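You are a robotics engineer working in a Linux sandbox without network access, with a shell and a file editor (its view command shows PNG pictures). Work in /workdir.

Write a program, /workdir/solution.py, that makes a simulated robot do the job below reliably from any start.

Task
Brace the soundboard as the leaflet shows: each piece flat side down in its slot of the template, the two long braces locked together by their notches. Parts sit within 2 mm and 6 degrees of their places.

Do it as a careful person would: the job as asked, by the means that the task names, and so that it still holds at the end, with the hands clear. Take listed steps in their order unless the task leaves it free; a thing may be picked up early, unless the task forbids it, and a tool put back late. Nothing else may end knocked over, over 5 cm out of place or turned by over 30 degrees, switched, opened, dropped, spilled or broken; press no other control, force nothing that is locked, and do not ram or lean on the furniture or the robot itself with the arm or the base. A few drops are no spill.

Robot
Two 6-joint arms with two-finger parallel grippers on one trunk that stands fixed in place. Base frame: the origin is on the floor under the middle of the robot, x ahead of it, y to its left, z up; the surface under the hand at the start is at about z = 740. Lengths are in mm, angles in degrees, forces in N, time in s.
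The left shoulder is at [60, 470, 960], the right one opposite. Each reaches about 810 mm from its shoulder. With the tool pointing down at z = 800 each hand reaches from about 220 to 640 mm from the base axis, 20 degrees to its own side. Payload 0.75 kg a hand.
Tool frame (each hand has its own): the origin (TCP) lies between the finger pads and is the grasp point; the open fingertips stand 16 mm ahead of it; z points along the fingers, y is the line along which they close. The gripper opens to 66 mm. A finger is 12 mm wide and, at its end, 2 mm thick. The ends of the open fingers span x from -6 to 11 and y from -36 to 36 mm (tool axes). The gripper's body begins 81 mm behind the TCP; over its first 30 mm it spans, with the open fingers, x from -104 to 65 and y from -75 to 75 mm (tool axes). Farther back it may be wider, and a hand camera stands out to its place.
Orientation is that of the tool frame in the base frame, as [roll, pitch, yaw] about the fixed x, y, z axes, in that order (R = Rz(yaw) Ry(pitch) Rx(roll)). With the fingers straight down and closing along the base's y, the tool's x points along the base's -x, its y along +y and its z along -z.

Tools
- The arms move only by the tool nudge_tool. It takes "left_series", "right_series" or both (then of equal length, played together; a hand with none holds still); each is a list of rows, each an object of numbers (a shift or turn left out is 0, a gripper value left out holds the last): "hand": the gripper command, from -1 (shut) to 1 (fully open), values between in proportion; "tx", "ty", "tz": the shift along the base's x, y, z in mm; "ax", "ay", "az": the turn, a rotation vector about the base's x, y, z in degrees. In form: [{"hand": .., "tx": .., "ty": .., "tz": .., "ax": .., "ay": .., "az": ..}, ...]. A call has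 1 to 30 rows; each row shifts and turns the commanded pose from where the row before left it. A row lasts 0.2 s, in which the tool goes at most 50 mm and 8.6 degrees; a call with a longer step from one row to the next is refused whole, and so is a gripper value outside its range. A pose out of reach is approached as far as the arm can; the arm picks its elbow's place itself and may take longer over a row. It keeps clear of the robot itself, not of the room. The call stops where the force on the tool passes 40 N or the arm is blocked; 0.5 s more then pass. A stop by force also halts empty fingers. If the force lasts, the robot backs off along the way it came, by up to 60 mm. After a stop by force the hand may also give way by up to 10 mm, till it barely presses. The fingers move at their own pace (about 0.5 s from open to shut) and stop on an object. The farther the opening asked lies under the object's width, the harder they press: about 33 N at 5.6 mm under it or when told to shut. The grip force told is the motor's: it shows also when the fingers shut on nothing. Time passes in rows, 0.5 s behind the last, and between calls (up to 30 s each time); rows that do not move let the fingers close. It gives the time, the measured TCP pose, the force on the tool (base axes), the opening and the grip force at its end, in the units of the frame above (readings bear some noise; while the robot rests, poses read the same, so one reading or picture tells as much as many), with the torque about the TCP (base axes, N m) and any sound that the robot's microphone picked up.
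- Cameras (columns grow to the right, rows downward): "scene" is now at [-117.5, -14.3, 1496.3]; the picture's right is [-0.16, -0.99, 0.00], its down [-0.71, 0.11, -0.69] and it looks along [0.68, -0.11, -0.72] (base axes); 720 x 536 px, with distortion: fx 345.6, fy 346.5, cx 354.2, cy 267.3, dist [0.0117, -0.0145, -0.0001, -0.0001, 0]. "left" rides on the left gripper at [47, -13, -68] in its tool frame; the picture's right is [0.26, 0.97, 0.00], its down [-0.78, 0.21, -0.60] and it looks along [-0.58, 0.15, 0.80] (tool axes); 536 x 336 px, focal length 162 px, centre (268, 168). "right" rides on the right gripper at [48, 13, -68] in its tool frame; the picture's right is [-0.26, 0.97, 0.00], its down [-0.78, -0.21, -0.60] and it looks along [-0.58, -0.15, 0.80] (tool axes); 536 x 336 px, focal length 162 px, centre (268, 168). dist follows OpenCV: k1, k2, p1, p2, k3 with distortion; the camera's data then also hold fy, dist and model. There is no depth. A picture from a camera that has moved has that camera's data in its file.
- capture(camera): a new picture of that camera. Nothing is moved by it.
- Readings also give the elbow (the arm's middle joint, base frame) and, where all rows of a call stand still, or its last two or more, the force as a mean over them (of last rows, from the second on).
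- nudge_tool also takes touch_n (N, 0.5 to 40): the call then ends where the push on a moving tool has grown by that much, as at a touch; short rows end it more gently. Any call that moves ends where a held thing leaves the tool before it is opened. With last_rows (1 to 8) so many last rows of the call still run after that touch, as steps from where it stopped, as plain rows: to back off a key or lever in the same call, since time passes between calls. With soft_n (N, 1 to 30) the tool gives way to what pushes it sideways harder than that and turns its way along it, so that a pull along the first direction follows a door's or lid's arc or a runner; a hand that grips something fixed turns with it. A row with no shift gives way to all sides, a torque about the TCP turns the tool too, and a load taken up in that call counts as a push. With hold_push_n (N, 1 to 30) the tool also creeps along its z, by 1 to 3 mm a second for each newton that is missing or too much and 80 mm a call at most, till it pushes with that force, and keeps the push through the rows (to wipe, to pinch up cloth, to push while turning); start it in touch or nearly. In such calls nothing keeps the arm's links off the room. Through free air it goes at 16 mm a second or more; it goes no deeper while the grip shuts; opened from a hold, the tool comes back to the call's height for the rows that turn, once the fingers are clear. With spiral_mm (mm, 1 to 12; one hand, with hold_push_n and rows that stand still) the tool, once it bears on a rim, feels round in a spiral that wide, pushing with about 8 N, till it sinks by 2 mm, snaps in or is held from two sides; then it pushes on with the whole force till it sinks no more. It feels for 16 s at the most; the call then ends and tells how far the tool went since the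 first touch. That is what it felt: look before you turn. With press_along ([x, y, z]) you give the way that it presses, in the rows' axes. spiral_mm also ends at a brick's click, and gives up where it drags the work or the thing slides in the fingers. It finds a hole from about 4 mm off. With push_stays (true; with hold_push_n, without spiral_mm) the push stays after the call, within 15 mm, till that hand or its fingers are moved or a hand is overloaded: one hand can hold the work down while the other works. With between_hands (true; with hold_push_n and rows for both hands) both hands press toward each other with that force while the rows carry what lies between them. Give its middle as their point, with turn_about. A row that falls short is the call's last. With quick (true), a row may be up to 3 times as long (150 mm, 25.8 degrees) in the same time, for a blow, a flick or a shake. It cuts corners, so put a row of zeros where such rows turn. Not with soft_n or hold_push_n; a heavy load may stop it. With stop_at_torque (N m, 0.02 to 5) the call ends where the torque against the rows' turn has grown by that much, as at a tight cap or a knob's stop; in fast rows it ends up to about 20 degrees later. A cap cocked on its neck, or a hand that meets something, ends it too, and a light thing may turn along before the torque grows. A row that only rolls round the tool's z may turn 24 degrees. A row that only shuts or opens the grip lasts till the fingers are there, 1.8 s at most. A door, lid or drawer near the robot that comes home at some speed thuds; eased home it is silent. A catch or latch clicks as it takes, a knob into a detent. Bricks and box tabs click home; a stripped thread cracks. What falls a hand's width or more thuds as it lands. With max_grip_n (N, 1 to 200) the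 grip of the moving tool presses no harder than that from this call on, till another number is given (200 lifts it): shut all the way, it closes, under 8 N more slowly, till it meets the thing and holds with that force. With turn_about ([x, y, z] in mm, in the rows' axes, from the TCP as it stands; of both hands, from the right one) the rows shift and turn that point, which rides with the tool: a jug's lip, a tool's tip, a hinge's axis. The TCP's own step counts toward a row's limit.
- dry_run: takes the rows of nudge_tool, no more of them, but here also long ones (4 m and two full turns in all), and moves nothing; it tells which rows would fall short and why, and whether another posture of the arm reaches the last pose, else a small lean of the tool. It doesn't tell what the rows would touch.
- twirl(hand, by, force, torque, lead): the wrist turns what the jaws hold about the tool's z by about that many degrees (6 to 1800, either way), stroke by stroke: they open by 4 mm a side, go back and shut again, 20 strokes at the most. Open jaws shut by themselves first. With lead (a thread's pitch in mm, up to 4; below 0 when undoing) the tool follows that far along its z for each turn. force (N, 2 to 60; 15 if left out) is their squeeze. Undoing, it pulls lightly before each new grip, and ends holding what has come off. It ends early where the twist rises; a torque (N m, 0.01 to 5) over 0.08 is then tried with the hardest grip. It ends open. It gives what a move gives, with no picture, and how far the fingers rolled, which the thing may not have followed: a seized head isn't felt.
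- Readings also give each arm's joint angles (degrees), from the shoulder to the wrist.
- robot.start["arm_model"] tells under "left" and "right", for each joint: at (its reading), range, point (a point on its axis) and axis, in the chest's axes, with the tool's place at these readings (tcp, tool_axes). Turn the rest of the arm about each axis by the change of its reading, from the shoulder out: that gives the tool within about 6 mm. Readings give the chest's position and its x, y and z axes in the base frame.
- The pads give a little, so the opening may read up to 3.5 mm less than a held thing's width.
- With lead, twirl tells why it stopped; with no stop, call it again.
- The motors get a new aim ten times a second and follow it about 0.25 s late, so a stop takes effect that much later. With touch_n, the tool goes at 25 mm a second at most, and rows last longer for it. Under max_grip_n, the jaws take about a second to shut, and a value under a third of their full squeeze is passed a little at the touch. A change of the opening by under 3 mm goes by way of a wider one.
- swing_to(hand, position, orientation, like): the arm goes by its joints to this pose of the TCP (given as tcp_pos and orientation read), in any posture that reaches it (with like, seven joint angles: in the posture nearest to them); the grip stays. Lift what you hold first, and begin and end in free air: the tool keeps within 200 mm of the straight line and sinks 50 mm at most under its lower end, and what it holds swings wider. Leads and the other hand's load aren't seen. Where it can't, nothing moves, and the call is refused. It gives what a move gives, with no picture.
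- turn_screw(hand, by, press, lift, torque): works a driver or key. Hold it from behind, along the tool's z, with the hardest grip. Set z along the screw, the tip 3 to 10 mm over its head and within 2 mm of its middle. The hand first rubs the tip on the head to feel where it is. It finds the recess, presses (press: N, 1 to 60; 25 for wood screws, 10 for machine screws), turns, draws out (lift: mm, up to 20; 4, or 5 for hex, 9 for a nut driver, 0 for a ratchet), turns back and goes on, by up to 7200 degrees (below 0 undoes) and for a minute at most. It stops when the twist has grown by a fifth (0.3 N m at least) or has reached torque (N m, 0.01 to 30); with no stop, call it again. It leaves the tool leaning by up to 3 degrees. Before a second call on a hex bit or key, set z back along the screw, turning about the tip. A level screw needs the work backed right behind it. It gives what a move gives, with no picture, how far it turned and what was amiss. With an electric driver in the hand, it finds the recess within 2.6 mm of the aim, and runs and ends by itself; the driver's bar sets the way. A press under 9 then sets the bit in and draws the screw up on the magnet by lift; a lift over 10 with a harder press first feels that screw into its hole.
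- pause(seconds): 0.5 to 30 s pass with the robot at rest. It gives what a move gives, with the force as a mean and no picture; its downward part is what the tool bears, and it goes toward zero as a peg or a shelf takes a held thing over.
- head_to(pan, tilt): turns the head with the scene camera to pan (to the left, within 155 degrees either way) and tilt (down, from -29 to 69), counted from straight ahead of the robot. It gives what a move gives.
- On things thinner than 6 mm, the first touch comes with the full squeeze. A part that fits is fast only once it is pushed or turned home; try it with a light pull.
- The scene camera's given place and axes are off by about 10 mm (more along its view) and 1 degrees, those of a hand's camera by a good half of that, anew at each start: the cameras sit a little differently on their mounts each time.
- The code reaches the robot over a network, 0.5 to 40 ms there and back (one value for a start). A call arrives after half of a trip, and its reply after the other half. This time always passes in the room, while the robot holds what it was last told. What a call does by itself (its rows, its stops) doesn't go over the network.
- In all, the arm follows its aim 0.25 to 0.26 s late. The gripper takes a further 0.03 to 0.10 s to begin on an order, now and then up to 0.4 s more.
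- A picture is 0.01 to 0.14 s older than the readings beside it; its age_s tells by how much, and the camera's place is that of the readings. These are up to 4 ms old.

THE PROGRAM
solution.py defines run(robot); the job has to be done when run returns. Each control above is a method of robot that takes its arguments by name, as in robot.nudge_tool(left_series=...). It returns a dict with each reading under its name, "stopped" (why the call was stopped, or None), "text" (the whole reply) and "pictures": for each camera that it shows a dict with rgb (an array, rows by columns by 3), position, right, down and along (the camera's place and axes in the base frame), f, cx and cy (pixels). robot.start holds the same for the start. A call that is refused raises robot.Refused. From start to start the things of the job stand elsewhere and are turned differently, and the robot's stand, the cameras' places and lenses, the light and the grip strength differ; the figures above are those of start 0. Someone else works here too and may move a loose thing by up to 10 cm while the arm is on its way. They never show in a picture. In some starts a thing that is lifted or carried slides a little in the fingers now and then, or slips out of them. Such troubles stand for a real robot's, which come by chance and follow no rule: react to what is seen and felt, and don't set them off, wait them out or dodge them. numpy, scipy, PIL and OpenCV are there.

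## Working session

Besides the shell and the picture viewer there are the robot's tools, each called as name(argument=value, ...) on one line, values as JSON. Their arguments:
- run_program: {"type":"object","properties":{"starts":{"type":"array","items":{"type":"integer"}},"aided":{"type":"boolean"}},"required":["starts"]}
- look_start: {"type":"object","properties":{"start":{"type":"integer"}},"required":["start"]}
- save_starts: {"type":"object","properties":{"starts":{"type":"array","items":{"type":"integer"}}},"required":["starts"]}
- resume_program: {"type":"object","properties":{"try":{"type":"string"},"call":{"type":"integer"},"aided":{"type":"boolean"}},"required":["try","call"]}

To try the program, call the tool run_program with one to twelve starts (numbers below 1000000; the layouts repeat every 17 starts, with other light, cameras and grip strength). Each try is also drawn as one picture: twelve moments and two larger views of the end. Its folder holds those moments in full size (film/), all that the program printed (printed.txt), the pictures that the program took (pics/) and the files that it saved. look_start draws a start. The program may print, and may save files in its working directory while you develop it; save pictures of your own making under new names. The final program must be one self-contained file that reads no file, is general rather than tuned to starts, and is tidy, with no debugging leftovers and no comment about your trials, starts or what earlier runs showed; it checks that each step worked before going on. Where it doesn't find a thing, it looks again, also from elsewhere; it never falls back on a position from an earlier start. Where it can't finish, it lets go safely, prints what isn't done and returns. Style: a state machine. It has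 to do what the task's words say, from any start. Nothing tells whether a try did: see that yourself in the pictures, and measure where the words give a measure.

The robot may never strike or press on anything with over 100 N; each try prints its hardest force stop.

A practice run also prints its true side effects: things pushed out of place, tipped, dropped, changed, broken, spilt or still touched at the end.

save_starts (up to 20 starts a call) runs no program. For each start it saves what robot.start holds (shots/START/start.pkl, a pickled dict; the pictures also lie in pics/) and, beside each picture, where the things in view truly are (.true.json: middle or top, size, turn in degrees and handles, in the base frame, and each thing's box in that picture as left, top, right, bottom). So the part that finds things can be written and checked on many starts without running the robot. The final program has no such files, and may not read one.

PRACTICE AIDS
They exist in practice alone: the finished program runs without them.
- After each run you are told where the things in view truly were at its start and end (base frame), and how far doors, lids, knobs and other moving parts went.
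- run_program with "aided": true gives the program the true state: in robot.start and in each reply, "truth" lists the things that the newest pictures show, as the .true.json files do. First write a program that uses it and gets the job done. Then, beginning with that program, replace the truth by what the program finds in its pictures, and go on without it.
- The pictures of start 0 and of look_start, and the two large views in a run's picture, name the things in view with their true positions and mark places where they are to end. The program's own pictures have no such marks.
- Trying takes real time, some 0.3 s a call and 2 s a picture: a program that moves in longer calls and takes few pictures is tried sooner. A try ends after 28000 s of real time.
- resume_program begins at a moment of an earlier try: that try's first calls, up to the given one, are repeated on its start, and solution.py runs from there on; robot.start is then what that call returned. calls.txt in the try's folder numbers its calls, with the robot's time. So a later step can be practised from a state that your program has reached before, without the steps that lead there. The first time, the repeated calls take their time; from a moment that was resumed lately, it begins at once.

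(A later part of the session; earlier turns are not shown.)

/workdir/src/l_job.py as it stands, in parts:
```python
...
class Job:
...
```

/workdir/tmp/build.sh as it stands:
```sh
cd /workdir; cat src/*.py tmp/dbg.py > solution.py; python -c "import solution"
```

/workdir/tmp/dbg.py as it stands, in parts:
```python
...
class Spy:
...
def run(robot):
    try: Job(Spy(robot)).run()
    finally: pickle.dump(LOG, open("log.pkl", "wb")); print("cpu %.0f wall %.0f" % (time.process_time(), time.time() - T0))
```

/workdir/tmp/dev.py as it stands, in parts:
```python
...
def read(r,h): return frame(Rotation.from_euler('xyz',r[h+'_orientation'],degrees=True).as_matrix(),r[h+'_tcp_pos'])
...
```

```bash
cd /workdir && cat src/h_bench.py src/i_rig.py src/j_plan.py
```

```text
# ----------------------------------------------------------------------------
# The bench: what stands on it, and how high
# ----------------------------------------------------------------------------

REST_HEIGHT = 14.0
TALL = 1200.0


class Ground:
    """A map of heights about the template. What no view shows as bare bench counts as a low thing."""

    CELL = 2.0

    def __init__(self, template, scene):
        x, y = template.pose[:2, 3]
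        self.area = (x - 400, x + 440, y - 800, y + 800)
        self.xs, self.ys = lattice(self.area, self.CELL)
        local = apply(inverse(template.pose), self.points(0))
        self.bare = self.within(local, (-550, 550, -150, 150), 0) & (abs(local[..., 0]) > 290)
        self.bare, seen = self.shows_bench(scene)
        self.board = self.within(local, BOARD_BOX, 1)
        wide = ndimage.binary_opening(self.bare, iterations=4)
        near, left, right = self.xs[wide].min(), self.ys[wide].max(), self.ys[wide].min()
        self.bench = (self.xs > near) & (self.ys < left) & (self.ys > right)
        self.fixed = np.where(self.board, BOARD_Z, BENCH_Z)
        self.fixed[self.painted(apply(template.pose, outline(90)[0]))] = FLOOR_Z + SLOT_DEPTH
        self.slots = np.any([self.painted(apply(template.slot(name), np.array(
            [[-1, -1, 0], [1, -1, 0], [1, 1, 0], [-1, 1, 0]]) * [length / 2, width / 2, 0]))
            for name, (*_, length, width) in SLOTS.items()], 0)
        self.slots |= np.hypot(local[..., 0] - SOUND_HOLE[0], local[..., 1]) < SOUND_HOLE[1] + 2
        things = ndimage.binary_opening(self.bench & seen & ~self.bare & ~self.within(local, BOARD_BOX, 12), iterations=6)
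        labels = ndimage.label(things)[0]
        self.upright = things & np.isin(labels, labels[-30:])
        self.fixed[self.upright | (self.ys < right - 25)] = TALL
        self.fixed[self.ys > left + 60] = BENCH_Z + 120

    def points(self, z):
        return np.dstack([self.xs, self.ys, 0 * self.xs + z])

    @staticmethod
    def within(points, area, margin):
        x, y = points[..., 0], points[..., 1]
        return (x > area[0] - margin) & (x < area[1] + margin) & (y > area[2] - margin) & (y < area[3] + margin)

    def shows_bench(self, view):
        """Which cells have the colour of those that are taken for bare, and which cells show at all."""
        pixels = view.project(self.points(BENCH_Z + 1))
        seen, rgb = view.sees(pixels), sample(blurred(view.raw, 0.8), pixels)
        warmth = (rgb[..., 0] + 1) / (rgb[..., 1] + 1)
        known = warmth[seen & self.bare]
        return seen & (warmth < (1.16 * np.percentile(known, 30) if len(known) > 200 else 0)), seen

    def carve(self, view):
        self.bare |= self.shows_bench(view)[0] & (np.hypot(self.xs - view.eye[0], self.ys - view.eye[1]) < 250)

    def cells(self, points):
        cells = np.round((points[..., :2] - [self.area[0], self.area[2]]) / self.CELL).astype(int)
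        return tuple(np.clip(cells[..., axis], 0, self.xs.shape[axis] - 1) for axis in (0, 1))

    def painted(self, corners):
        mask = np.zeros(self.xs.shape, np.uint8)
        cv2.fillPoly(mask, [np.int32(np.stack(self.cells(corners)[::-1], -1))], 1)
        return mask > 0

    def cluttered(self):
        return self.bench & ~self.bare & ~self.board & ~ndimage.binary_dilation(self.upright, iterations=3)

    def about(self, point, radius):
        """Places round a point, at the height of what is under it."""
        places = self.points(self.fixed[self.cells(point)])[::2, ::2].reshape(-1, 3)
        return places[np.linalg.norm(places[:, :2] - point[:2], axis=1) < radius]

    def places(self):
        """Where the middle of a loose piece may be on the bench."""
        return self.points(BENCH_Z)[ndimage.binary_dilation(self.cluttered(), iterations=2) & self.bench]


class Relief:
    """The heights of what is known, and of what may be there, with these pieces standing about."""

    def __init__(self, ground, pieces):
        self.ground, self.known = ground, ground.fixed.copy()
        for piece in pieces:
            points = apply(piece.pose, piece.shape.skin)
            np.maximum.at(self.known, ground.cells(points), points[:, 2])
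        self.likely = np.maximum(self.known, BENCH_Z + REST_HEIGHT * ground.cluttered())
        self.near = ndimage.maximum_filter(self.likely, 11)

    def over(self, heights, points):
        """How far each point is above these heights."""
        return points[:, 2] - heights[self.ground.cells(points)]


def stances(kind):
    """How a piece may lie on the bench or, if it is thin, on the rest."""
    if kind == "flat neck brace":
        return [np.eye(4), shift(z=REST_HEIGHT)]
    if kind != "bridge plate":
        return [np.eye(4)]
    return ([shift(z=z) for z in (0, 6, REST_HEIGHT)] + [shift(z=10) @ turn("y", tilt) for tilt in (-14, 14)]
            + [shift(z=abs(tilt) / 4) @ turn("x", tilt) for tilt in (-45, -22, 22, 45)])


def survey(scene, kinds, places):
    """The pieces of these kinds that show in the scene. Long ones go first, and leave their places to no other."""
    found = []
    for kind in sorted(set(kinds), key=lambda kind: (kind == "bridge plate", -SHAPES[kind].length, kind)):
        shape, wanted = SHAPES[kind], kinds.count(kind)
        for pose, merit in candidates(shape, [scene], places, stances(kind)[:2], wanted + 2) if len(places) else []:
            if wanted and merit > 0.45 and (abs(apply(inverse(pose), places)[:, :2]) < 4).all(1).any():
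                found.append(Piece(kind, pose))
                places = beside(found[-1], places)
                wanted -= 1
    return found


def beside(piece, places):
    return places[(abs(apply(inverse(piece.pose), places)[:, :2]) > piece.shape.high[:2] + 7).any(1)]


def heaps(places):
    """The places in clusters of a hand's size at most, the largest first."""
    places = places[(np.round(places[:, :2] / Ground.CELL) % 2 == 0).all(1)]
    while len(places):
        tree = cKDTree(places)
        crowds = tree.query_ball_point(places, 20, return_length=True)
        if crowds.max() < 15:
            return
        middle = places[np.argmax(crowds * tree.query_ball_point(places, 80, return_length=True))]
        near = np.linalg.norm(places - middle, axis=1) < 110
        yield places[near]
        places = places[~near]


# ----------------------------------------------------------------------------
# The robot as a whole: looking, and finding a way through the air
# ----------------------------------------------------------------------------

TRAVEL_GAP = 20.0
HANDS_APART = 28.0
# Stations over the template, as seen from a shoulder: bearing, radius, height, heading, pitch, lean
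OVERVIEWS = ((-9, 500, 830, 0, 10, 0), (9, 500, 830, 0, 10, 0), (0, 600, 830, 0, 20, 0))
LESSONS = ((0, 560, 900, 0, 10, 0), (-12, 620, 860, 0, 25, 0), (10, 540, 840, -60, 0, -10),
           (-10, 540, 840, 60, 0, 10), (0, 660, 830, 0, 35, 0), (0, 470, 900, 0, 15, 15), (0, 570, 830, 140, 0, 0))


class Rig:
    def __init__(self, robot):
        self.robot, self.reading = robot, robot.start
        self.arms = [Arm(self, side) for side in SIDE]
        self.template = self.ground = self.scene = None
        self.pieces = []

    def call(self, name, **arguments):
        """Use one of the robot's controls; what it says where it stopped early."""
        try:
            self.reading = getattr(self.robot, name)(**arguments)
        except self.robot.Refused as refusal:
            raise Trouble(f"{name} was refused: {refusal}")
        return self.reading["stopped"]

    def other(self, arm):
        return self.arms[arm is self.arms[0]]

    def nearest(self, point):
        return min(self.arms, key=lambda arm: norm(point - shoulder(arm.side)))

    def standing(self, without=None):
        held = [arm.load for arm in self.arms]
        return [piece for piece in self.pieces if piece is not without and piece not in held]

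    def neighbours(self, piece):
        return [other for other in self.standing(piece) if norm((other.pose - piece.pose)[:3, 3]) < 250]

    def relief(self, without=None):
        return Relief(self.ground, self.standing(without))

    # Looking

    def look_over_bench(self):
        """A picture of the whole bench with the arms out of the way; False where the template doesn't show."""
        for arm in self.arms:
            self.park(arm)
        picture = self.robot.capture(camera="scene")["pictures"]["scene"]
        if self.template:
            scene = View("scene", picture, self.scene.pose, self.scene.spread, self.gains)
        else:
            scene = View("scene", picture, given_pose(picture), None)
            self.template = Template.search(scene)
            if not self.template:
                return False
            self.gains = self.template.gains(scene)
            scene.balance(self.gains)
        scene.hidden = shadow(scene, self.arms[0].parts() + self.arms[1].parts())
        self.scene, self.ground = scene, Ground(self.template, scene)
        return True

    def blind_spots(self, camera, arm, tool, opening):
        return shadow(camera, [apply(tool, part) for part in finger_parts(opening)] + self.other(arm).parts())

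    def look(self, arm):
        """A view of a hand's camera, set right by the template where that shows."""
        picture = self.robot.capture(camera=arm.side)["pictures"][arm.side]
        view = View(arm.side, picture, arm.camera_at(arm.q), arm.camera_spread())
        view.q = arm.q
        view.hidden = self.blind_spots(view, arm, arm.tool_at(arm.q), arm.opening)
        view.covered = shadow(view, [apply(piece.pose, piece.shape.corners) for piece in self.standing()]
                              + [apply(each.pose @ each.hold, each.load.shape.corners) for each in self.arms if each.load])
        self.template.filled = [piece.slot for piece in self.pieces if piece.slot]
        if self.template.locate(view, 3 if len(arm.sightings) < 4 else 1):
            arm.learn(view)
        self.ground.carve(view)
        return view

    def tour(self, arm, stations):
        """Views of the template from those stations that the arm can get to."""
        foot = shoulder(arm.side) * [1, 1, 0]
        toward = np.arctan2(*(self.template.pose[:3, 3] - foot)[1::-1]) / DEG
        views = []
        self.park(self.other(arm))
        for bearing, radius, height, heading, pitch, lean in stations:
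            tip = foot + apply(turn("z", toward + bearing), [radius, 0, height])
            path = self.route(arm, tool_pose(tip, toward + heading * SIDE[arm.side], pitch, lean), self.relief(), 30)
            if path:
                arm.move(path)
                views.append(self.look(arm))
        return views

    def calibrate(self, arm):
        views = self.tour(arm, LESSONS)
        if len(arm.sightings) < 3:
            raise Trouble(f"the {arm.side} hand's camera doesn't find the template")
        arm.find_fingertips(views)

    def view_of(self, arm, piece, spread, suits=lambda camera: True):
        """Look at a piece from the place that tells most about it, among those that suit; None if there is none."""
        shape, pose, others = piece.shape, piece.pose, self.neighbours(piece)
        relief, points, choices = self.relief(), arm.points(), []
        middle, foot = apply(pose, shape.high * [0, 0, 0.6]), shoulder(arm.side)
        for heading in np.arctan2(*(middle - foot)[1::-1]) / DEG + np.arange(-120, 121, 24):
            for pitch, aside in ((0, 20), (15, 25), (30, 20), (32, 28)):
                for distance in np.array([0, 40, 90, 150]) + max(100, 0.45 * shape.length):
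                    tool = tool_pose((0, 0, 0), heading, pitch)
                    sight = (tool @ turn("y", -aside))[:3, 2]
                    tool = shift(*middle - distance * sight - (tool @ arm.mount())[:3, 3]) @ tool
                    camera = Camera(self.robot.start["pictures"][arm.side], tool @ arm.mount())
                    if (arm.joints(tool, 2) is not None and relief.over(relief.near, apply(tool, points)).min() > 14
                            and self.apart(arm, apply(tool, points))):
                        camera.hidden = self.blind_spots(camera, arm, tool, arm.opening)
                        if suits(camera):
                            choices.append((shape.doubt(camera, pose, spread, others), tool))
                        break
        for _, tool in sorted(choices, key=lambda choice: choice[0]):
            path = self.route(arm, tool, relief)
            if path:
                arm.move(path)
                return self.look(arm)
        return None

    # Moving

    def apart(self, arm, points):
        """Whether these points keep clear of the other arm."""
        other = self.other(arm)
        solid = np.vstack([apply(other.pose, other.points())] + [filled(part, (12, 4, 4)) for part in other.parts()[-2:]])
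        return cKDTree(solid).query(points[::2], distance_upper_bound=HANDS_APART)[0].min() >= HANDS_APART

    def route(self, arm, pose, relief, least=-np.inf):
        """Joint readings that lead up, across and down to a pose; None where there is no way."""
        arm.correction = np.eye(4)
        start, goal, points = arm.q, arm.joints(pose, -4), arm.points()
        if goal is None or relief.over(relief.near, apply(pose, points)).min() < least:
            return None
        for drawn_in in (0, 25, 50):
            shares = np.r_[0, eased(int((abs(goal - start).max() + drawn_in) / 4) + 3)][:, None]
            across = start + shares * (goal - start) + drawn_in * np.sin(np.pi * shares) * [0, -0.8, 1, 0, -0.2, 0]
            lifts = [TRAVEL_GAP - relief.over(relief.near, apply(arm.tool_at(q), points)).min() for q in across]
            lifts = ndimage.uniform_filter1d(ndimage.maximum_filter1d(np.maximum(lifts, 0), 5), 5)
            if lifts.max() > 250:
                continue
            path = ([arm.lifted(start, lifts[0] * part) for part in eased(int(lifts[0] / 9 + 1.9))]
                    + [arm.lifted(q, lift) for q, lift in zip(across, lifts)]
                    + [arm.lifted(goal, lifts[-1] * (1 - part)) for part in eased(int(lifts[-1] / 7 + 1.9))])
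            if all(q is not None for q in path) and self.apart(arm, np.vstack(
                    [np.r_[apply(arm.tool_at(q), points[::5]), filled(arm_parts(arm.side, q)[0], (8, 3, 3))]
                     for q in path[len(path) // 4::2]])):
                return path
        return None

    def travel(self, arm, pose):
        path = self.route(arm, pose, self.relief())
        if not path:
            raise Trouble(f"the {arm.side} arm finds no way")
        arm.move(path)

    def park(self, arm):
        pose = tool_pose((270, -455 * SIDE[arm.side], 1030), 0)
        if not self.ground:
            arm.swing(arm.joints(pose))
        elif norm(arm.pose[:3, 3] - pose[:3, 3]) > 50:
            self.travel(arm, pose)


# ----------------------------------------------------------------------------
# Choosing a hand and a grip. What one grip can't carry to its slot is set down
# on the way, where either hand can take it again.
# ----------------------------------------------------------------------------

TAKING_GAP, NARROW_GAP, LEAVING_GAP = 13.0, 8.0, 5.0
THIN_DIP = 12.0
RELAY_COST = 3.0

# The tool's pose in the piece's frame before the fingers close, their opening, and their lean against the piece
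Approach = namedtuple("Approach", "tool opening lean")
# The slot is None for a stop on the way; the goal is the piece's pose there, and lean is left when it is let go
Move = namedtuple("Move", "grip approach slot goal lean")


class Grip:
    """How a hand holds a piece: the tool's pose in the piece's frame."""

    def __init__(self, arm, shape, along, heading, pitch):
        self.arm, self.shape, self.along, self.heading, self.pitch = arm, shape, along, heading, pitch
        self.tip = np.array([along, 0, (1.2 if shape.thin else 5.5) + 5 * abs(np.sin(pitch * DEG))])
        self.pose = tool_pose(self.tip, heading, pitch)
        self.cost = ((pitch - 8) / 28) ** 2 + (along / ((0.5 if shape.thin else 0.2) * shape.length)) ** 2

    def approach(self, skew, lean, gap):
        """A piece may be taken askew: the closing fingers bring it into line."""
        width = self.shape.width
        deeper = shift(z=-self.shape.thin * width / 2 * abs(np.tan(lean * DEG)))
        tool = deeper @ shift(*self.tip) @ turn("z", skew) @ turn("x", lean) @ shift(*-self.tip) @ self.pose
        return Approach(tool, round((width + 17 * abs(np.sin(skew * DEG))) / np.cos(skew * DEG) + gap), lean)


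def tipped(shape, lean=0.0, pitch=0.0):
    """A piece tipped onto the edge or the corner that the two turns bring down."""
    corner = np.array([np.sign(pitch) * shape.length / 2, -np.sign(lean) * shape.width / 2, 0])
    return shift(*corner) @ turn("x", lean) @ turn("y", pitch) @ shift(*-corner)


def dips(shape, tool, last_lean):
    """The leans and pitches that bring one corner of a held piece down first."""
    lean = 8.0 if shape.notch == "down" else np.arctan((2.0 if shape.thin else 1.3) / (shape.width - 1.6)) / DEG
    leans = [np.sign(last_lean) * max(lean, abs(last_lean))] if last_lean else [lean, -lean]
    if shape.thin:
        levers = [(end, shape.length / 2 - end * apply(tool, FINGERTIP)[0]) for end in (1, -1)]
        pitches = [end * np.arcsin(THIN_DIP / lever) / DEG for end, lever in levers if lever > 0.33 * shape.length]
    else:
        pitches = np.array([1, -1]) * (0.01 if shape.notch == "down" else 2) / shape.length / DEG
    return [(lean, pitch) for lean in leans for pitch in pitches]


class Planner:
    """Finds the cheapest next move of a piece toward a slot."""

    def __init__(self, rig, piece, slot):
        self.rig, self.piece, self.slot = rig, piece, slot
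        self.shape = shape = piece.shape
        self.relief = rig.relief(piece)
        alongs = ((-40, -20, 0) if shape.notch else (0,) if shape.length < 60
                  else (-30, -20, -10, 0, 10, 20, 30) if shape.thin else (-24, -12, 0, 12, 24))
        self.grips = [Grip(arm, shape, along, heading, pitch) for arm in rig.arms for along in alongs
                      for heading in (0, 180) for pitch in (-24, -12, 0, 10, 20, 28, 35, 41, 46, 50)]
        self.leaving = shape.width + LEAVING_GAP
        self.goals = [rig.template.slot(slot) @ turn("z", yaw) for yaw in ((0,) if shape.notch else (0, 180))]
        self.ends = {grip: self.inserting(grip) for grip in self.grips}

    def awkwardness(self, arm, tool, opening, slack=0.5):
        """The cost of a pose of the tool; the fingertips may be planned into what is known by the slack."""
        room, relief = arm.solve(tool)[1], self.relief
        if room < 1:
            return np.inf
        fingers, wider = (apply(tool, finger_points(opening + more)) for more in (0, 6))
        over_body = relief.over(relief.near, apply(tool, body_points(arm.side))).min()
        if relief.over(relief.known, fingers).min() < -slack or over_body < 5:
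            return np.inf
        crowded = (relief.over(relief.likely, fingers) < -0.5).sum() + 0.5 * (relief.over(relief.likely, wider) < -0.5).sum()
        return 6 / room + 8 / over_body + (0.08 if self.shape.thin else 0.02) * crowded

    def taking(self, grip, pose, square=False):
        """The least cost of taking the piece at a pose, and the approach for it."""
        shape, roll = self.shape, np.arcsin(pose[2, 1]) / DEG
        skews = (0, -15, 15, -30, 30, -45, 45) if shape.length < 60 and not square else (0,)
        leans = (0,) if shape.thin or square else (0, -10, 10, -18, 18, -25, 25)
        if shape.thin and abs(roll) > 25:
            leans = (-0.45 * roll, -0.6 * roll)
        best = np.inf, None
        for cost, skew, lean, gap in sorted(((skew / 25) ** 2 + (lean / 10) ** 2 + extra, skew, lean, gap) for skew in skews
                                            for lean in leans for gap, extra in ((TAKING_GAP, 0), (NARROW_GAP, 2))):
            if cost < best[0]:
                approach = grip.approach(skew, lean, gap)
                slack = (shape.height - 2.2 if shape.thin else 0.5) + 0.15 * abs(lean)
                cost += self.awkwardness(grip.arm, pose @ approach.tool, approach.opening, slack)
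                best = min(best, (cost, approach), key=first)
        return best

    def inserting(self, grip):
        """The least cost of putting the piece in its slot, the goal, and the lean that it takes."""
        shape, best = self.shape, (np.inf, None, 0)
        for lean in (0, -8, 8, -14, 14, -20, 20, -26, 26) if shape.length < 60 else (0,):
            for goal in self.goals:
                for way in dips(shape, grip.pose, 0) if shape.thin else [(lean, 0)]:
                    cost = (lean / 7) ** 2 + (way[1] / 20) ** 2
                    if cost < best[0]:
                        cost += self.awkwardness(grip.arm, goal @ tipped(shape, *way) @ grip.pose, self.leaving)
                        best = min(best, (cost, goal, lean), key=first)
        return best

    def resting_places(self):
        """Poses on the bench before the board, or on the template, where the piece would lie flat."""
        shape, ground = self.shape, self.rig.ground
        for x in range(-200, 121, 40):
            for y in (-190, -120, -90, -60):
                for yaw in range(0, 360 if shape.notch else 180, 45):
                    pose = self.rig.template.pose @ flat_pose(x, y, 0, yaw)
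                    cells = ground.cells(apply(pose, shape.bulk * (1 + 5 / shape.high)))
                    heights = self.relief.likely[cells] - SLOT_DEPTH * ground.slots[cells]
                    top = heights.max()
                    if (top in (BENCH_Z, FLOOR_Z + SLOT_DEPTH) and ground.bench[cells].all()
                            and (heights == top).mean() > (0.75 if shape.thin else 0.99)):
                        yield raised(pose, top - FLOOR_Z)

    def stops(self, takes):
        """The moves to a resting place with one of these (cost, grip, approach), and their costs as far as the slot."""
        onward = [grip for grip in self.grips if self.ends[grip][0] < np.inf]
        for place in self.resting_places():
            rest = min((grip.cost + self.ends[grip][0] + self.taking(grip, place, True)[0] for grip in onward), default=np.inf)
            for cost, grip, approach in takes if rest < np.inf else []:
                cost += RELAY_COST + rest + self.awkwardness(grip.arm, place @ grip.pose, self.leaving)
                yield cost, Move(grip, approach, None, place, 0)

    def best(self, shunned=()):
        """The cost and the move, or None for it; shunned are grips that have failed."""
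        takes, moves = [], [(np.inf, None)]
        for grip in self.grips:
            cost, approach = self.taking(grip, self.piece.pose)
            if cost < np.inf:
                cost += grip.cost + sum(1 + 2 * (other.along == grip.along) for other in shunned
                                        if other.arm is grip.arm and abs(other.along - grip.along) < 15)
                takes.append((cost, grip, approach))
                if not (self.shape.thin and approach.lean):
                    moves.append((cost + self.ends[grip][0], Move(grip, approach, self.slot, *self.ends[grip][1:])))
        if min(map(first, moves)) > RELAY_COST + min(map(first, takes), default=np.inf):
            moves += self.stops(takes)
        return min(moves, key=first)

    def aside(self, move):
        """The move that sets the piece down from the grip in which it is held, or None."""
        return min([(np.inf, None), *self.stops([(0, move.grip, move.approach)])], key=first)[1]
```

```bash
cd /workdir && cat src/k_skill.py src/l_job.py
```

```text
# ----------------------------------------------------------------------------
# Finding out exactly how a piece lies
# ----------------------------------------------------------------------------

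LYING = spread_of(4, 4, 0.7, 1, 0.3, 4)
ANYHOW = spread_of(4, 4, 4, 8, 5, 5)
IN_HAND = spread_of(3, 0.4, 1.5, 0.8, 3, 0.5)
IN_SLOT = spread_of(2, 2, 2, 5, 2, 2)


class Lost(Trouble):
    """A piece isn't where it was thought to be."""

    def __init__(self, piece):
        super().__init__(f"the {piece.kind} isn't where it should be")


def measure(rig, piece, views, expected, spread):
    """The piece's pose by these views, searched for about the expected one."""
    shape, others = piece.shape, rig.neighbours(piece)
    fit = Fit(shape, views, expected, expected, spread, others)
    for seed in range(2):
        if fit.share > 0.85:
            break
        start = settle(shape, views, expected, spread * (1 + 2 * seed), seed=seed)[0]
        fit = max(fit, Fit(shape, views, start, expected, spread, others), key=lambda each: each.worth)
    return fit


def sure(fit, piece):
    if fit.share < 0.55:
        raise Lost(piece)
    return fit


def another_view(rig, piece, spread, views):
    """These views and, where there is a place for it, one more from elsewhere."""
    arm = rig.nearest(piece.pose[:3, 3])
    rig.park(rig.other(arm))
    view = rig.view_of(arm, piece, spread, lambda camera: all(norm(camera.eye - other.eye) > 70 for other in views))
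    return views + [view] if view else views


def hunt(rig, piece, places):
    """Look closely for a piece over these places, however it may lie; whether it is there."""
    views = []
    for _ in range(3):
        views = another_view(rig, piece, ANYHOW, views)
    found = candidates(piece.shape, views + [rig.scene], places, stances(piece.kind), 4) if views else []
    fit = max((measure(rig, piece, views, pose, ANYHOW) for pose, _ in found), key=lambda each: each.worth, default=None)
    if not fit or fit.share < 0.7:
        return False
    piece.pose, piece.views = fit.pose, views
    return True


def from_the_side(piece, camera):
    x, y, z = apply(inverse(piece.pose), camera.eye)
    return abs(y) > max(0.6 * z, 1.2 * abs(x))


def examine(rig, piece):
    """Look closely at a piece that stands upright; of a long brace, find which way it lies."""
    arm, notch = rig.nearest(piece.pose[:3, 3]), piece.shape.notch
    rig.park(rig.other(arm))
    view = rig.view_of(arm, piece, LYING, lambda camera: not notch or from_the_side(piece, camera))
    if not view:
        raise Lost(piece)
    fits = [measure(rig, piece, [view], piece.pose @ turn("z", yaw), LYING) for yaw in ((0, 180) if notch else (0,))]
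    fit = sure(max(fits, key=lambda each: each.worth), piece)
    piece.pose, piece.views = fit.pose, [view]
    if notch and not any(other.told_apart for other in rig.pieces):
        tell_apart(rig, piece, arm, fit.views[0])


def tell_apart(rig, piece, arm, view):
    """See whether this long brace has its notch on top or below; the other one is of the other kind."""
    def shows_notch(camera):
        return from_the_side(piece, camera) and camera.sees(notch_pixels(camera, piece.pose)).all()

    if not shows_notch(view):
        view = rig.view_of(arm, piece, LYING, shows_notch)
        if not view:
            raise Trouble("the notch can't be looked at")
        view = sure(measure(rig, piece, [view], piece.pose, spread_of(*[0.01] * 6)), piece).views[0]
    above, below = notch_contrasts(view, piece.pose)
    for other in rig.pieces:
        if other.shape.notch:
            other.kind = "notched long brace" if (above > below) == (other is piece) else "lapped long brace"
            other.told_apart = True


def inspect(rig, arm, second_view=lambda spread: None):
    """Measure how the piece lies in the hand, by the hand's own camera and a second view."""
    piece, own = arm.load, rig.look(arm)
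    arm.adopt(own)
    expected = piece.pose = arm.pose @ arm.hold
    fit = measure(rig, piece, [own], expected, IN_HAND)
    view = second_view(fit.spread)
    if view:
        fit = measure(rig, piece, [own, view], expected, IN_HAND)
    arm.adopt(sure(fit, piece).views[0])
    piece.pose, arm.hold = fit.pose, inverse(arm.pose) @ fit.pose


def misfit(shape, pose, goal):
    """How far a piece's corners are off their places at most, sideways, and their heights over them, lowest first."""
    corners = shape.corners[::2]
    miss = apply(inverse(goal) @ pose, corners) - corners
    return abs(miss[:, :2]).max(), np.sort(miss[:, 2])


def seated(rig, piece, views):
    """Whether a piece lies on the floor of its slot, as its pose says; more views are taken till that is clear."""
    goal = piece.pose
    for more in (2, 1, 0):
        fit = measure(rig, piece, views, goal, IN_SLOT)
        sideways, heights = misfit(piece.shape, fit.pose, goal)
        debug_check(piece, fit, goal, sideways, heights)
        if fit.share > 0.55 and sideways < 1.8 and heights[-1] < 1.4 and (piece.shape.blur(fit.spread) < 0.75 or not more):
            return True
        if more:
            views = another_view(rig, piece, fit.spread if fit.share > 0.55 else IN_SLOT, views)
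    piece.pose, piece.views = sure(fit, piece).pose, views
    return False


# ----------------------------------------------------------------------------
# Handling a piece
# ----------------------------------------------------------------------------

DOWN = np.array([0, 0, -1.0])


def take(rig, piece, move):
    arm, shape = move.grip.arm, piece.shape
    rig.park(rig.other(arm))
    rig.travel(arm, raised(piece.pose @ move.approach.tool, 30))
    spread = ANYHOW if piece.views[1:] else LYING
    fit = sure(measure(rig, piece, piece.views + [rig.look(arm)], piece.pose, spread), piece)
    if len(fit.hits[-1]) < 0.5 * fit.shown[-1]:
        raise Lost(piece)
    arm.adopt(fit.views[-1])
    piece.pose, piece.views = fit.pose, []
    tool, relief = piece.pose @ move.approach.tool, rig.relief(piece)
    arm.set_fingers(move.approach.opening)
    sunk = -relief.over(relief.known, apply(tool, finger_points(move.approach.opening))).min()
    arm.glide(raised(tool, 16), within=1.5)
    arm.glide(raised(tool, max(sunk, 0)), pace=4, within=0.9 if shape.thin else 1.3, tries=3)
    if sunk > 0:
        arm.press([(tool, 2 * DOWN, 4)])
    debug("grasp", rig, arm, tool)
    if apply(arm.pose, FINGERTIP)[2] - apply(tool, FINGERTIP)[2] > max(sunk, 0) + (1.6 if shape.thin else 3):
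        raise Trouble(f"something keeps the fingers off the {piece.kind}")
    arm.set_fingers(0)
    if not arm.grips(shape):
        raise Trouble(f"the fingers missed the {piece.kind}")
    seen = offset(move.approach.tool, inverse(piece.pose) @ arm.pose)
    arm.load, arm.hold = piece, inverse(move.grip.pose @ twist(seen * [1, 0, 1, 0, 1, 0]))
    arm.rise(15)


def let_go(arm, pose):
    """Open the fingers on a piece that will come to rest at this pose, and withdraw."""
    piece = arm.load
    arm.relax()
    arm.set_fingers(piece.shape.width + LEAVING_GAP)
    piece.pose, arm.load = pose, None
    arm.rise(22)
    arm.set_fingers(FULLY_OPEN)


def set_down(rig, arm, pose):
    tool = pose @ inverse(arm.hold)
    rig.park(rig.other(arm))
    rig.travel(arm, raised(tool, 14))
    arm.adopt(rig.look(arm))
    arm.glide(raised(tool, 6), pace=3, within=1.5)
    arm.press([(tool, 3 * DOWN, 8), (tool, 3 * DOWN, 2)])
    debug("down", rig, arm, pose)
    let_go(arm, pose)


class Insertion:
    """Dips a corner of a piece into its slot, pushes it into the slot's corner, and lays the piece flat."""

    def __init__(self, rig, move, attempt):
        self.rig, self.arm, self.goal, self.last_lean = rig, move.grip.arm, move.goal, move.lean
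        self.shape = self.arm.load.shape
        relief = rig.relief()
        rooms = [(self.room(way, relief), way) for way in dips(self.shape, inverse(self.arm.hold), move.lean)]
        rooms = sorted((entry for entry in rooms if entry[0] > -3), reverse=True)
        if not rooms:
            raise Trouble(f"the {self.arm.load.kind} can't be put in from this grip")
        self.lean, self.pitch = rooms[attempt % max(1, sum(room > 2 for room, _ in rooms))][1]
        self.along, self.across = np.sign(self.pitch) * self.goal[:3, 0], -np.sign(self.lean) * self.goal[:3, 1]

    def room(self, way, relief):
        """The room that this way of dipping leaves the joints; less where the fingers come close to other pieces."""
        low, high = self.tool(*way, (1, 1), 1), self.tool(*way, (2, 2), 13)
        close = relief.over(relief.known, apply(low, finger_points(self.arm.opening + 3))).min() < -0.5
        return min(self.arm.solve(low)[1], self.arm.solve(high)[1], 1 if close else np.inf)

    def tool(self, lean, pitch, inward=(0, 0), height=0.0):
        at = shift(-np.sign(pitch) * inward[0], np.sign(lean) * inward[1], height)
        return self.goal @ at @ tipped(self.shape, lean, pitch) @ inverse(self.arm.hold)

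    def tipped_at(self, inward, height):
        return self.tool(self.lean, self.pitch, inward, height)

    def hover(self, inward, height):
        rig, arm = self.rig, self.arm
        rig.park(rig.other(arm))
        rig.travel(arm, self.tipped_at(inward, height + 7))
        inspect(rig, arm, lambda spread: rig.view_of(rig.other(arm), arm.load, spread))
        arm.glide(self.tipped_at(inward, height + 3), pace=3, within=0.9 if inward[0] else 0.7)
        debug("hover", rig, arm, self.goal)

    def lay_thin(self):
        """Lead one end into the slot's end. The piece then turns flat between the fingers as they come down."""
        arm, along, across = self.arm, self.along, self.across
        self.hover((4, 2.5), SLOT_DEPTH)
        arm.press([(self.tipped_at((4, 2.5), 0.5), 1.5 * DOWN, 7),
                   (self.tipped_at((4, -0.5), 0.5), 1.5 * DOWN + 4 * across, 7),
                   (self.tool(0, self.pitch, (4, 0)), 2 * DOWN + 3 * across, 6),
                   (self.tool(0, self.pitch), 2 * DOWN + 3 * along + across, 7)])
        debug("corner", self.rig, arm, self.goal)
        tool = self.tool(0, self.pitch, (THIN_DIP * np.tan(abs(self.pitch) * DEG / 2), 0))
        over_template = apply(tool, finger_points(arm.opening))[:, 2].min() - FLOOR_Z - SLOT_DEPTH
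        tool = raised(tool, -over_template)
        arm.press([(self.tool(0, self.pitch), 2 * DOWN + 3 * along + across, 1),
                   (tool, 4 * DOWN + 2 * along, 9), (tool, 6 * DOWN + 2 * along, 3)])
        debug("flat", self.rig, arm, tool @ arm.hold)

    def into_corner(self):
        self.hover((2, 2), SLOT_DEPTH)
        self.arm.press([(self.tipped_at((2, 2), 1.5), 3.5 * DOWN, 7),
                        (self.tipped_at((0, 2), 1.5), 3.5 * DOWN + 4 * self.along, 6),
                        (self.tipped_at((0, 0), 0.5), 3.5 * DOWN + 2 * self.along + 4 * self.across, 7)])
        debug("corner", self.rig, self.arm, self.goal)

    def over_notch(self):
        """Lead the lapped brace into the other's notch, and feel along for its own."""
        arm, across = self.arm, self.across
        self.hover((0, 1.5), 2 * NOTCH_DEPTH)
        arm.press([(self.tipped_at((0, 1.5), 14.5), 3 * DOWN, 6),
                   (self.tipped_at((0, 0.5), 13), 3 * DOWN + 3 * across, 5),
                   (self.tipped_at((0, 0.5), 6), 3 * DOWN + 2 * across, 6)])
        for way in (1, -1, 2, -2, 3, -3):
            debug("notch", self.rig, arm, self.goal)
            if (inverse(self.goal) @ arm.pose @ arm.hold)[2, 3] < 5.5:
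                break
            arm.press([(self.tipped_at((0, 0.5), 6), 3 * DOWN + across, 1),
                       (self.tipped_at((-way, 0.5), 6), 3 * DOWN + across + 1.5 * np.sign(way) * self.along, 8)])
        self.along = np.zeros(3)
        arm.press([(self.tipped_at((0, 1), 1.5), 3.5 * DOWN, 5), (self.tipped_at((0, 0.5), 1), 3.5 * DOWN + 3 * across, 4)])
        debug("corner", self.rig, arm, self.goal)

    def stand_up(self):
        """Bring the brace upright in the slot's corner; whether it is in far enough to be let go."""
        rig, arm = self.rig, self.arm
        flat = self.tool(self.last_lean, 0)
        arm.press([(self.tipped_at((0, 0), 0.5), 3.5 * DOWN + 2 * self.along + 4 * self.across, 1),
                   (flat, 5 * DOWN + self.along + 1.5 * self.across, 8), (flat, 6 * DOWN, 3)])
        debug("flat", rig, arm, self.goal)
        arm.relax()
        inspect(rig, arm, lambda spread: rig.look(rig.other(arm)))
        debug("seen", rig, arm, self.goal)
        sideways, heights = misfit(self.shape, arm.load.pose, self.goal)
        return heights[:2].mean() < 1.9 and sideways < 1.8 + abs(self.last_lean) / 15 and (self.last_lean or heights[-1] < 2)

    def run(self):
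        if self.shape.thin:
            self.lay_thin()
            return True
        if self.shape.notch == "down":
            self.over_notch()
        else:
            self.into_corner()
        return self.stand_up()


# ----------------------------------------------------------------------------
# The job, as a state machine: each state does one step and names the next
# ----------------------------------------------------------------------------

MOST_EFFORT = 16
MOST_ATTEMPTS = 4
MOST_REVIEWS = 3


class Job:
    def __init__(self, robot):
        self.rig = Rig(robot)
        self.piece = self.move = self.last_place = None
        self.effort = self.attempts = self.reviews = 0
        self.shunned = []

    def run(self):
        state = self.prepare
        while state:
            try:
                state = state()
            except (Trouble, np.linalg.LinAlgError) as trouble:
                print(f"Setback: {trouble}")
                self.effort += 1
                if isinstance(trouble, Lost) and self.piece in self.rig.standing():
                    self.forget(self.piece)
                state = self.recover if self.effort < MOST_EFFORT + 6 else None
        print("Not done: " + ", ".join(self.open_slots()) if self.open_slots() else "All pieces are in their slots.")

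    def open_slots(self):
        return [name for name in SLOTS if all(piece.slot != name for piece in self.rig.pieces)]

    def forget(self, piece):
        self.rig.pieces.remove(piece)
        self.last_place = piece.pose[:3, 3]

    def unexplained(self):
        places = self.rig.ground.places()
        for piece in self.rig.pieces:
            places = beside(piece, places)
        return places

    def take_stock(self):
        missing = Counter(kind for kind, *_ in SLOTS.values()) - Counter(piece.kind for piece in self.rig.pieces)
        self.rig.pieces += survey(self.rig.scene, list(missing.elements()), self.unexplained())

    # The states

    def prepare(self):
        rig = self.rig
        if not rig.look_over_bench():
            raise Trouble("the template doesn't show")
        self.take_stock()
        for arm in rig.arms:
            rig.calibrate(arm)
        return self.survey

    def survey(self):
        self.piece = None
        self.rig.look_over_bench()
        self.take_stock()
        return self.choose if self.open_slots() else self.review

    def choose(self):
        """Of the pieces for the next slot, one that has been moved already, or else the handiest."""
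        rig, slot = self.rig, self.open_slots()[0]
        pieces = [piece for piece in rig.pieces if piece.kind == SLOTS[slot][0] and not piece.slot]
        if not pieces:
            return self.search
        pieces = [piece for piece in pieces if piece.handled] or pieces
        self.piece = min(pieces, key=lambda piece: Planner(rig, piece, slot).best()[0]) if pieces[1:] else pieces[0]
        return self.examine

    def search(self):
        kind, found = SLOTS[self.open_slots()[0]][0], list(heaps(self.unexplained()))
        if self.last_place is not None:
            found.sort(key=lambda places: np.linalg.norm(places - self.last_place, axis=1).min())
        for places in found:
            piece = Piece(kind, shift(*places.mean(0)))
            if hunt(self.rig, piece, places):
                self.rig.pieces.append(piece)
                self.piece = piece
                return self.plan
        self.effort += 3
        raise Trouble(f"the {kind} isn't to be found")

    def examine(self):
        rig, piece = self.rig, self.piece
        if not piece.shape.thin:
            examine(rig, piece)
        elif not hunt(rig, piece, rig.ground.about(piece.pose[:3, 3], 28)):
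            raise Lost(piece)
        return self.plan if piece.kind == SLOTS[self.open_slots()[0]][0] else self.choose

    def plan(self):
        self.move = Planner(self.rig, self.piece, self.open_slots()[0]).best(self.shunned)[1]
        if not self.move:
            raise Trouble(f"no hand can bring the {self.piece.kind} to its slot")
        return self.take

    def take(self):
        self.effort += 1
        if self.effort > MOST_EFFORT:
            return self.finish
        self.shunned.append(self.move.grip)
        take(self.rig, self.piece, self.move)
        self.shunned.pop()
        self.piece.handled, self.attempts = True, 0
        return self.insert if self.move.slot else self.set_down

    def set_down(self):
        set_down(self.rig, self.move.grip.arm, self.move.goal)
        return self.survey

    def insert(self):
        self.attempts += 1
        if not Insertion(self.rig, self.move, self.attempts - 1).run():
            raise Trouble(f"the {self.piece.kind} didn't go in")
        let_go(self.move.grip.arm, self.move.goal)
        return self.check

    def check(self):
        rig, piece = self.rig, self.piece
        if not seated(rig, piece, [rig.look(arm) for arm in rig.arms]):
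            print(f"Setback: the {piece.kind} isn't seated")
            return self.plan
        piece.slot = self.move.slot
        self.effort, self.shunned, self.last_place = 0, [], None
        return self.survey

    def review(self):
        """Make sure that nothing has been knocked out of its slot."""
        rig = self.rig
        self.reviews += 1
        views = [view for arm in rig.arms for view in rig.tour(arm, OVERVIEWS)]
        for self.piece in list(rig.pieces):
            piece, slot = self.piece, self.piece.slot
            piece.slot = None
            if not seated(rig, piece, views):
                print(f"Setback: the {piece.kind} has left its slot")
                return self.plan if self.reviews < MOST_REVIEWS else self.finish
            piece.slot = slot
        return self.finish

    def recover(self):
        """Lift the hands off the work, and go on from what they hold."""
        rig = self.rig
        for arm in rig.arms:
            if arm.load and not arm.grips(arm.load.shape):
                arm.load.pose = arm.pose @ arm.hold
                self.forget(arm.load)
                arm.load = None
            if not arm.load and arm.opening < 5:
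                arm.set_fingers(8)
            if arm.pose[2, 3] < FLOOR_Z + 45:
                arm.rise(22)
            if not arm.load:
                arm.set_fingers(FULLY_OPEN)
        if any(arm.load for arm in rig.arms):
            again = self.move.slot and self.attempts < MOST_ATTEMPTS and self.effort < MOST_EFFORT
            return self.insert if again else self.put_aside
        if self.effort > MOST_EFFORT:
            return self.finish
        return self.survey if all(arm.fingertips for arm in rig.arms) else self.prepare

    def put_aside(self):
        """Set down a piece that doesn't go in from this grip; at worst, right where it is."""
        rig, arm = self.rig, self.move.grip.arm
        self.shunned.append(self.move.grip)
        move = Planner(rig, self.piece, self.open_slots()[0]).aside(self.move) if self.move.slot else None
        if not move:
            pose, relief = arm.pose @ arm.hold, rig.relief()
            pose = flat_pose(*pose[:3, 3], yaw_of(pose))
            move = self.move._replace(slot=None, goal=raised(pose, -relief.over(relief.known, apply(pose, self.piece.shape.bulk)).min()))
        self.move = move
        return self.set_down

    def finish(self):
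        self.effort = max(self.effort, MOST_EFFORT + 1)
        for arm in self.rig.arms:
            self.rig.park(arm)
        return None


def run(robot):
    Job(robot).run()
```

```bash
cd /workdir && cat tmp/dbg.py tmp/lg.sh tmp/dev.py tmp/sub.py tmp/t18.py tmp/crop.py
```

```text
import pickle, time
np.set_printoptions(precision=2, suppress=True, linewidth=220)
LOG = []; CALLS = []
def debug(tag, rig, arm, goal):
    print("  %-8s" % tag, offset(goal, arm.pose @ arm.hold if arm.load else arm.pose), "F", np.array(arm.reading("contact_force")), "open", arm.opening, "call", NCALL[0])
def debug_check(piece, fit, goal, sideways, heights):
    print("  CHECK", piece.kind, "side %.1f" % sideways, heights, "blur %.2f" % piece.shape.blur(fit.spread), "share %.2f" % fit.share, len(fit.views), offset(goal, fit.pose))
NCALL = [0]
class Spy:
    def __init__(self, robot): self._r = robot
    def __getattr__(self, name):
        v = getattr(self._r, name)
        if name in ("start", "Refused"): return v
        def f(**kw):
            NCALL[0] += 1; r = v(**kw)
            if r.get("stopped"): print("STOP", NCALL[0], name, r["stopped"])
            elif "sound" in r.get("text", "").lower() or "thud" in r.get("text", ""): print("SOUND", NCALL[0], [l for l in r["text"].split("\n") if "sound" in l.lower() or "thud" in l])
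            return r
        return f
_measure = measure
NPIC = [0]
def draw(fit, tag):
    ims = []
    for v in fit.views:
        k = 3; px = v.project(apply(fit.pose, fit.shape.points)); c = np.clip(np.median(px, 0), [110, 70], v.size - [110, 70]).astype(int)
        if fit.shape.length > 100: k = 1.25; im = v.raw; o = np.zeros(2)
        else: im = v.raw[c[1] - 70:c[1] + 70, c[0] - 110:c[0] + 110]; o = c - [110, 70]
        im = cv2.resize(np.uint8(im[..., ::-1]), None, fx=k, fy=k, interpolation=cv2.INTER_CUBIC)
        for p in (px - o) * k: cv2.circle(im, (int(p[0]), int(p[1])), 0, (255, 0, 0), -1)
        im = cv2.resize(im, (660, 420)); cv2.putText(im, "%s %s %.2f" % (tag, v.name, fit.share), (3, 16), 0, .5, (0, 255, 255), 1); ims.append(im)
    NPIC[0] += 1; cv2.imwrite("fit%03d.jpg" % NPIC[0], np.hstack(ims[-4:]))
def measure(rig, piece, views, expected, spread):
    for v in views:
        if not hasattr(v, "u8"): v.u8, v.hid = np.uint8(v.raw), v.hidden > 0
    LOG.append(dict(kind=piece.kind, expected=expected, spread=spread, others=[(o.kind, o.pose) for o in rig.standing(piece)], T=rig.template.pose,
                    views=[dict(name=v.name, raw=v.u8, pose=v.pose, spread=v.spread, hidden=v.hid, located=v.located, f=v.focal[0], c=v.centre) for v in views]))
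    fit = _measure(rig, piece, views, expected, spread)
    draw(fit, piece.kind)
    print("  fit%03d" % NPIC[0], piece.kind, offset(expected, fit.pose), "sd", np.sqrt(np.diag(fit.spread)), "hits", [len(h) for h in fit.hits], fit.shown, "share %.2f strain %.0f" % (fit.share, fit.strain), [int(v.located) for v in views])
    return fit
_take = take
def take(rig, piece, move):
    g = move.grip
    print("TAKE", piece.kind, piece.pose[:3, 3].round(1), "yaw %.0f tilt %.0f" % (yaw_of(piece.pose), np.arccos(piece.pose[2, 2]) / DEG), g.arm.side, "along", g.along, "heading", g.heading, "pitch", g.pitch, "open", move.approach.opening, "askew", offset(g.pose, move.approach.tool)[3:].round(), "->", move.slot or move.goal[:3, 3].round(), "lean", move.lean, "call", NCALL[0], "t", rig.reading["clock"], "cpu %.0f wall %.0f" % (time.process_time(), time.time() - T0))
    return _take(rig, piece, move)
_nc = notch_contrasts
def notch_contrasts(view, pose):
    r = _nc(view, pose); print("  notch test", np.array(r)); return r
T0 = time.time()
def run(robot):
    try: Job(Spy(robot)).run()
    finally: pickle.dump(LOG, open("log.pkl", "wb")); print("cpu %.0f wall %.0f" % (time.process_time(), time.time() - T0))
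grep -E "^(TAKE|Setback|STOP|SOUND|Not done|All |cpu|NOTE)|^  (CHECK|notch|${2:-XXX})" /workdir/runs/$1/printed.txt | cut -c1-${3:-190}
import glob,pickle,sys,time,json
exec(''.join(open(f).read() for f in sorted(glob.glob('/workdir/src/*.py'))))
np.set_printoptions(suppress=True,linewidth=170,precision=2)
def read(r,h): return frame(Rotation.from_euler('xyz',r[h+'_orientation'],degrees=True).as_matrix(),r[h+'_tcp_pos'])
def blackmask(v):
    g=blurred(v.raw,1); m=((g.max(2)<48)&(g[...,0]<1.2*g[...,1]+1)&(g[...,1]<1.2*g[...,0]+1)).astype(np.uint8)
    m=cv2.morphologyEx(m,cv2.MORPH_OPEN,np.ones((5,5))); return cv2.dilate(m,np.ones((5,5))).astype(np.float32)
def sub(p,*pairs):
    p='/workdir/'+(p if '/' in p else 'src/'+p); s=open(p).read()
    for a,b in pairs:
        assert a in s,(p,a); s=s.replace(a,b)
    open(p,'w').write(s)
from dev import *
TP=pickle.load(open('TP.pkl','rb'))
class R: pass
for s in (list(map(int,sys.argv[1:])) or range(17)):
    r=R(); r.start=st=pickle.load(open(f'../shots/{s}/start.pkl','rb')); rig=Rig(r)
    pic=st['pictures']['scene']; v=View('scene',pic,given_pose(pic),None); rig.template=T=Template.search(v)
    v.hidden=shadow(v,rig.arms[0].parts()+rig.arms[1].parts())
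    rig.ground=G=Ground(T,v); G.bare|=(G.xs<T.pose[0,3]-168)|(G.ys>T.pose[1,3]+262)
    tr=json.load(open(f'../shots/{s}/pics/000_scene.true.json'))['things']
    rig.pieces=[Piece(t['name'],flat_pose(*t['centre'][:2],t['centre'][2]-t['size'][2]/2,t['yaw'])) for t in tr if t['name'] in SHAPES]
    for p in rig.pieces: p.pose[2,3]=max(p.pose[2,3],740)
    print('start',s,T.pose[:2,3].round(),'front',round(G.xs[G.bench].min()-T.pose[0,3]))
    for name,(kind,*_) in SLOTS.items():
        out=[]; t0=time.time()
        for leg in range(3):
            ps=[p for p in rig.pieces if p.kind==kind and not p.slot]
            if not ps: break
            p=ps[0] if leg==0 else p
            cost,m=Planner(rig,p,name).best()
            if not m:
                pl=Planner(rig,p,name); out.append('NONE at %s yaw %.0f; takes %d ends %d rests %d reach %s'%(p.pose[:3,3].round(),yaw_of(p.pose),sum(pl.taking(g,p.pose)[0]<np.inf for g in pl.grips),sum(e[0]<np.inf for e in pl.ends.values()),len(list(pl.resting_places())),
                   [round(max(g.arm.solve(p.pose@g.pose)[1] for g in pl.grips if g.arm is a),1) for a in rig.arms])+' bench y %s'%[G.ys[G.bench].min(),G.ys[G.bench].max()]); p.slot=name; p.pose=T.slot(name); break
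            g=m.grip; sk=offset(g.pose,m.approach.tool)[3:]
            out.append('%s a%d h%d p%d sk%d%s c%.1f'%(g.arm.side[0],g.along,g.heading,g.pitch,norm(sk),(' lean%d'%m.lean if m.lean else '') if m.slot else ' ->'+str((inverse(T.pose)@m.goal)[:2,3].round()),cost))
            p.pose=m.goal
            if m.slot: p.slot=name; break
        if out and ((len(out)>1 and 'lapped' not in name) or 'NONE' in out[0] or 'lean' in out[0] or 'sk0' not in out[0]): print('   %-24s'%name,' | '.join(out),'%.1fs'%(time.time()-t0))
from dev import *
from mont import mont
def mkview(d):
    v=View(d['name'],dict(rgb=d['raw'],f=d['f'],cx=d['c'][0],cy=d['c'][1]),d['pose'],d['spread']); v.hidden=d['hidden'].astype(np.float32); v.located=d['located']; return v
def load(run): return pickle.load(open(f'/workdir/runs/{run}/log.pkl','rb'))
def show(e,fit=None,k=5,w=75,h=50,dots=True):
    V=[mkview(d) for d in e['views']]; sh=SHAPES[e['kind']]
    fit=fit or Fit(sh,V,e['expected'],e['expected'],e['spread']); out=[]
    for v in fit.views:
        px=v.project(apply(fit.pose,sh.points)); c=np.clip(np.median(px,0),[w,h],v.size-[w,h]).astype(int); o=c-[w,h]
        im=cv2.resize(np.uint8(v.raw[o[1]:o[1]+2*h,o[0]:o[0]+2*w,::-1]),None,fx=k,fy=k,interpolation=cv2.INTER_CUBIC)
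        if dots:
          for p in (px-o)*k: cv2.circle(im,(int(p[0]),int(p[1])),1,(255,0,0),-1)
        out.append(im[::-1,::-1].copy())
    return out
if __name__=='__main__':
    L=load(sys.argv[1]); mont(sum([show(L[int(i)-1]) for i in sys.argv[2:]],[]),'v.png',cols=2)
```

```bash
cd /workdir && python - <<'E'
s=open('tmp/dbg.py').read()
if '_print = print' not in s:
    s=s.replace('LOG = []; CALLS = []','''LOG = []; CALLS = []
_print = print
def print(*a):
    with open("log.txt", "a") as f: _print(*a, file=f)
    if str(a[0]).startswith(("Not done", "All pieces", "cpu")): _print(*a)''')
    s=s.replace('''    try: Job(Spy(robot)).run()
''','''    try: Job(Spy(robot)).run()
    except Exception:
        import traceback; print("CRASH", traceback.format_exc()); raise
''')
open('tmp/dbg.py','w').write(s)
open('tmp/lg.sh','w').write('''grep -E "^(TAKE|Setback|STOP|SOUND|Not done|All |cpu|NOTE|CRASH)|^  (CHECK|notch|${2:-XXX})" /workdir/runs/$1/log.txt | cut -c1-${3:-190}\n''')
E
bash tmp/build.sh; ls runs | tail -5
```

```text
012_start6
012_start9
013_start0
014_start0
014_start3
```

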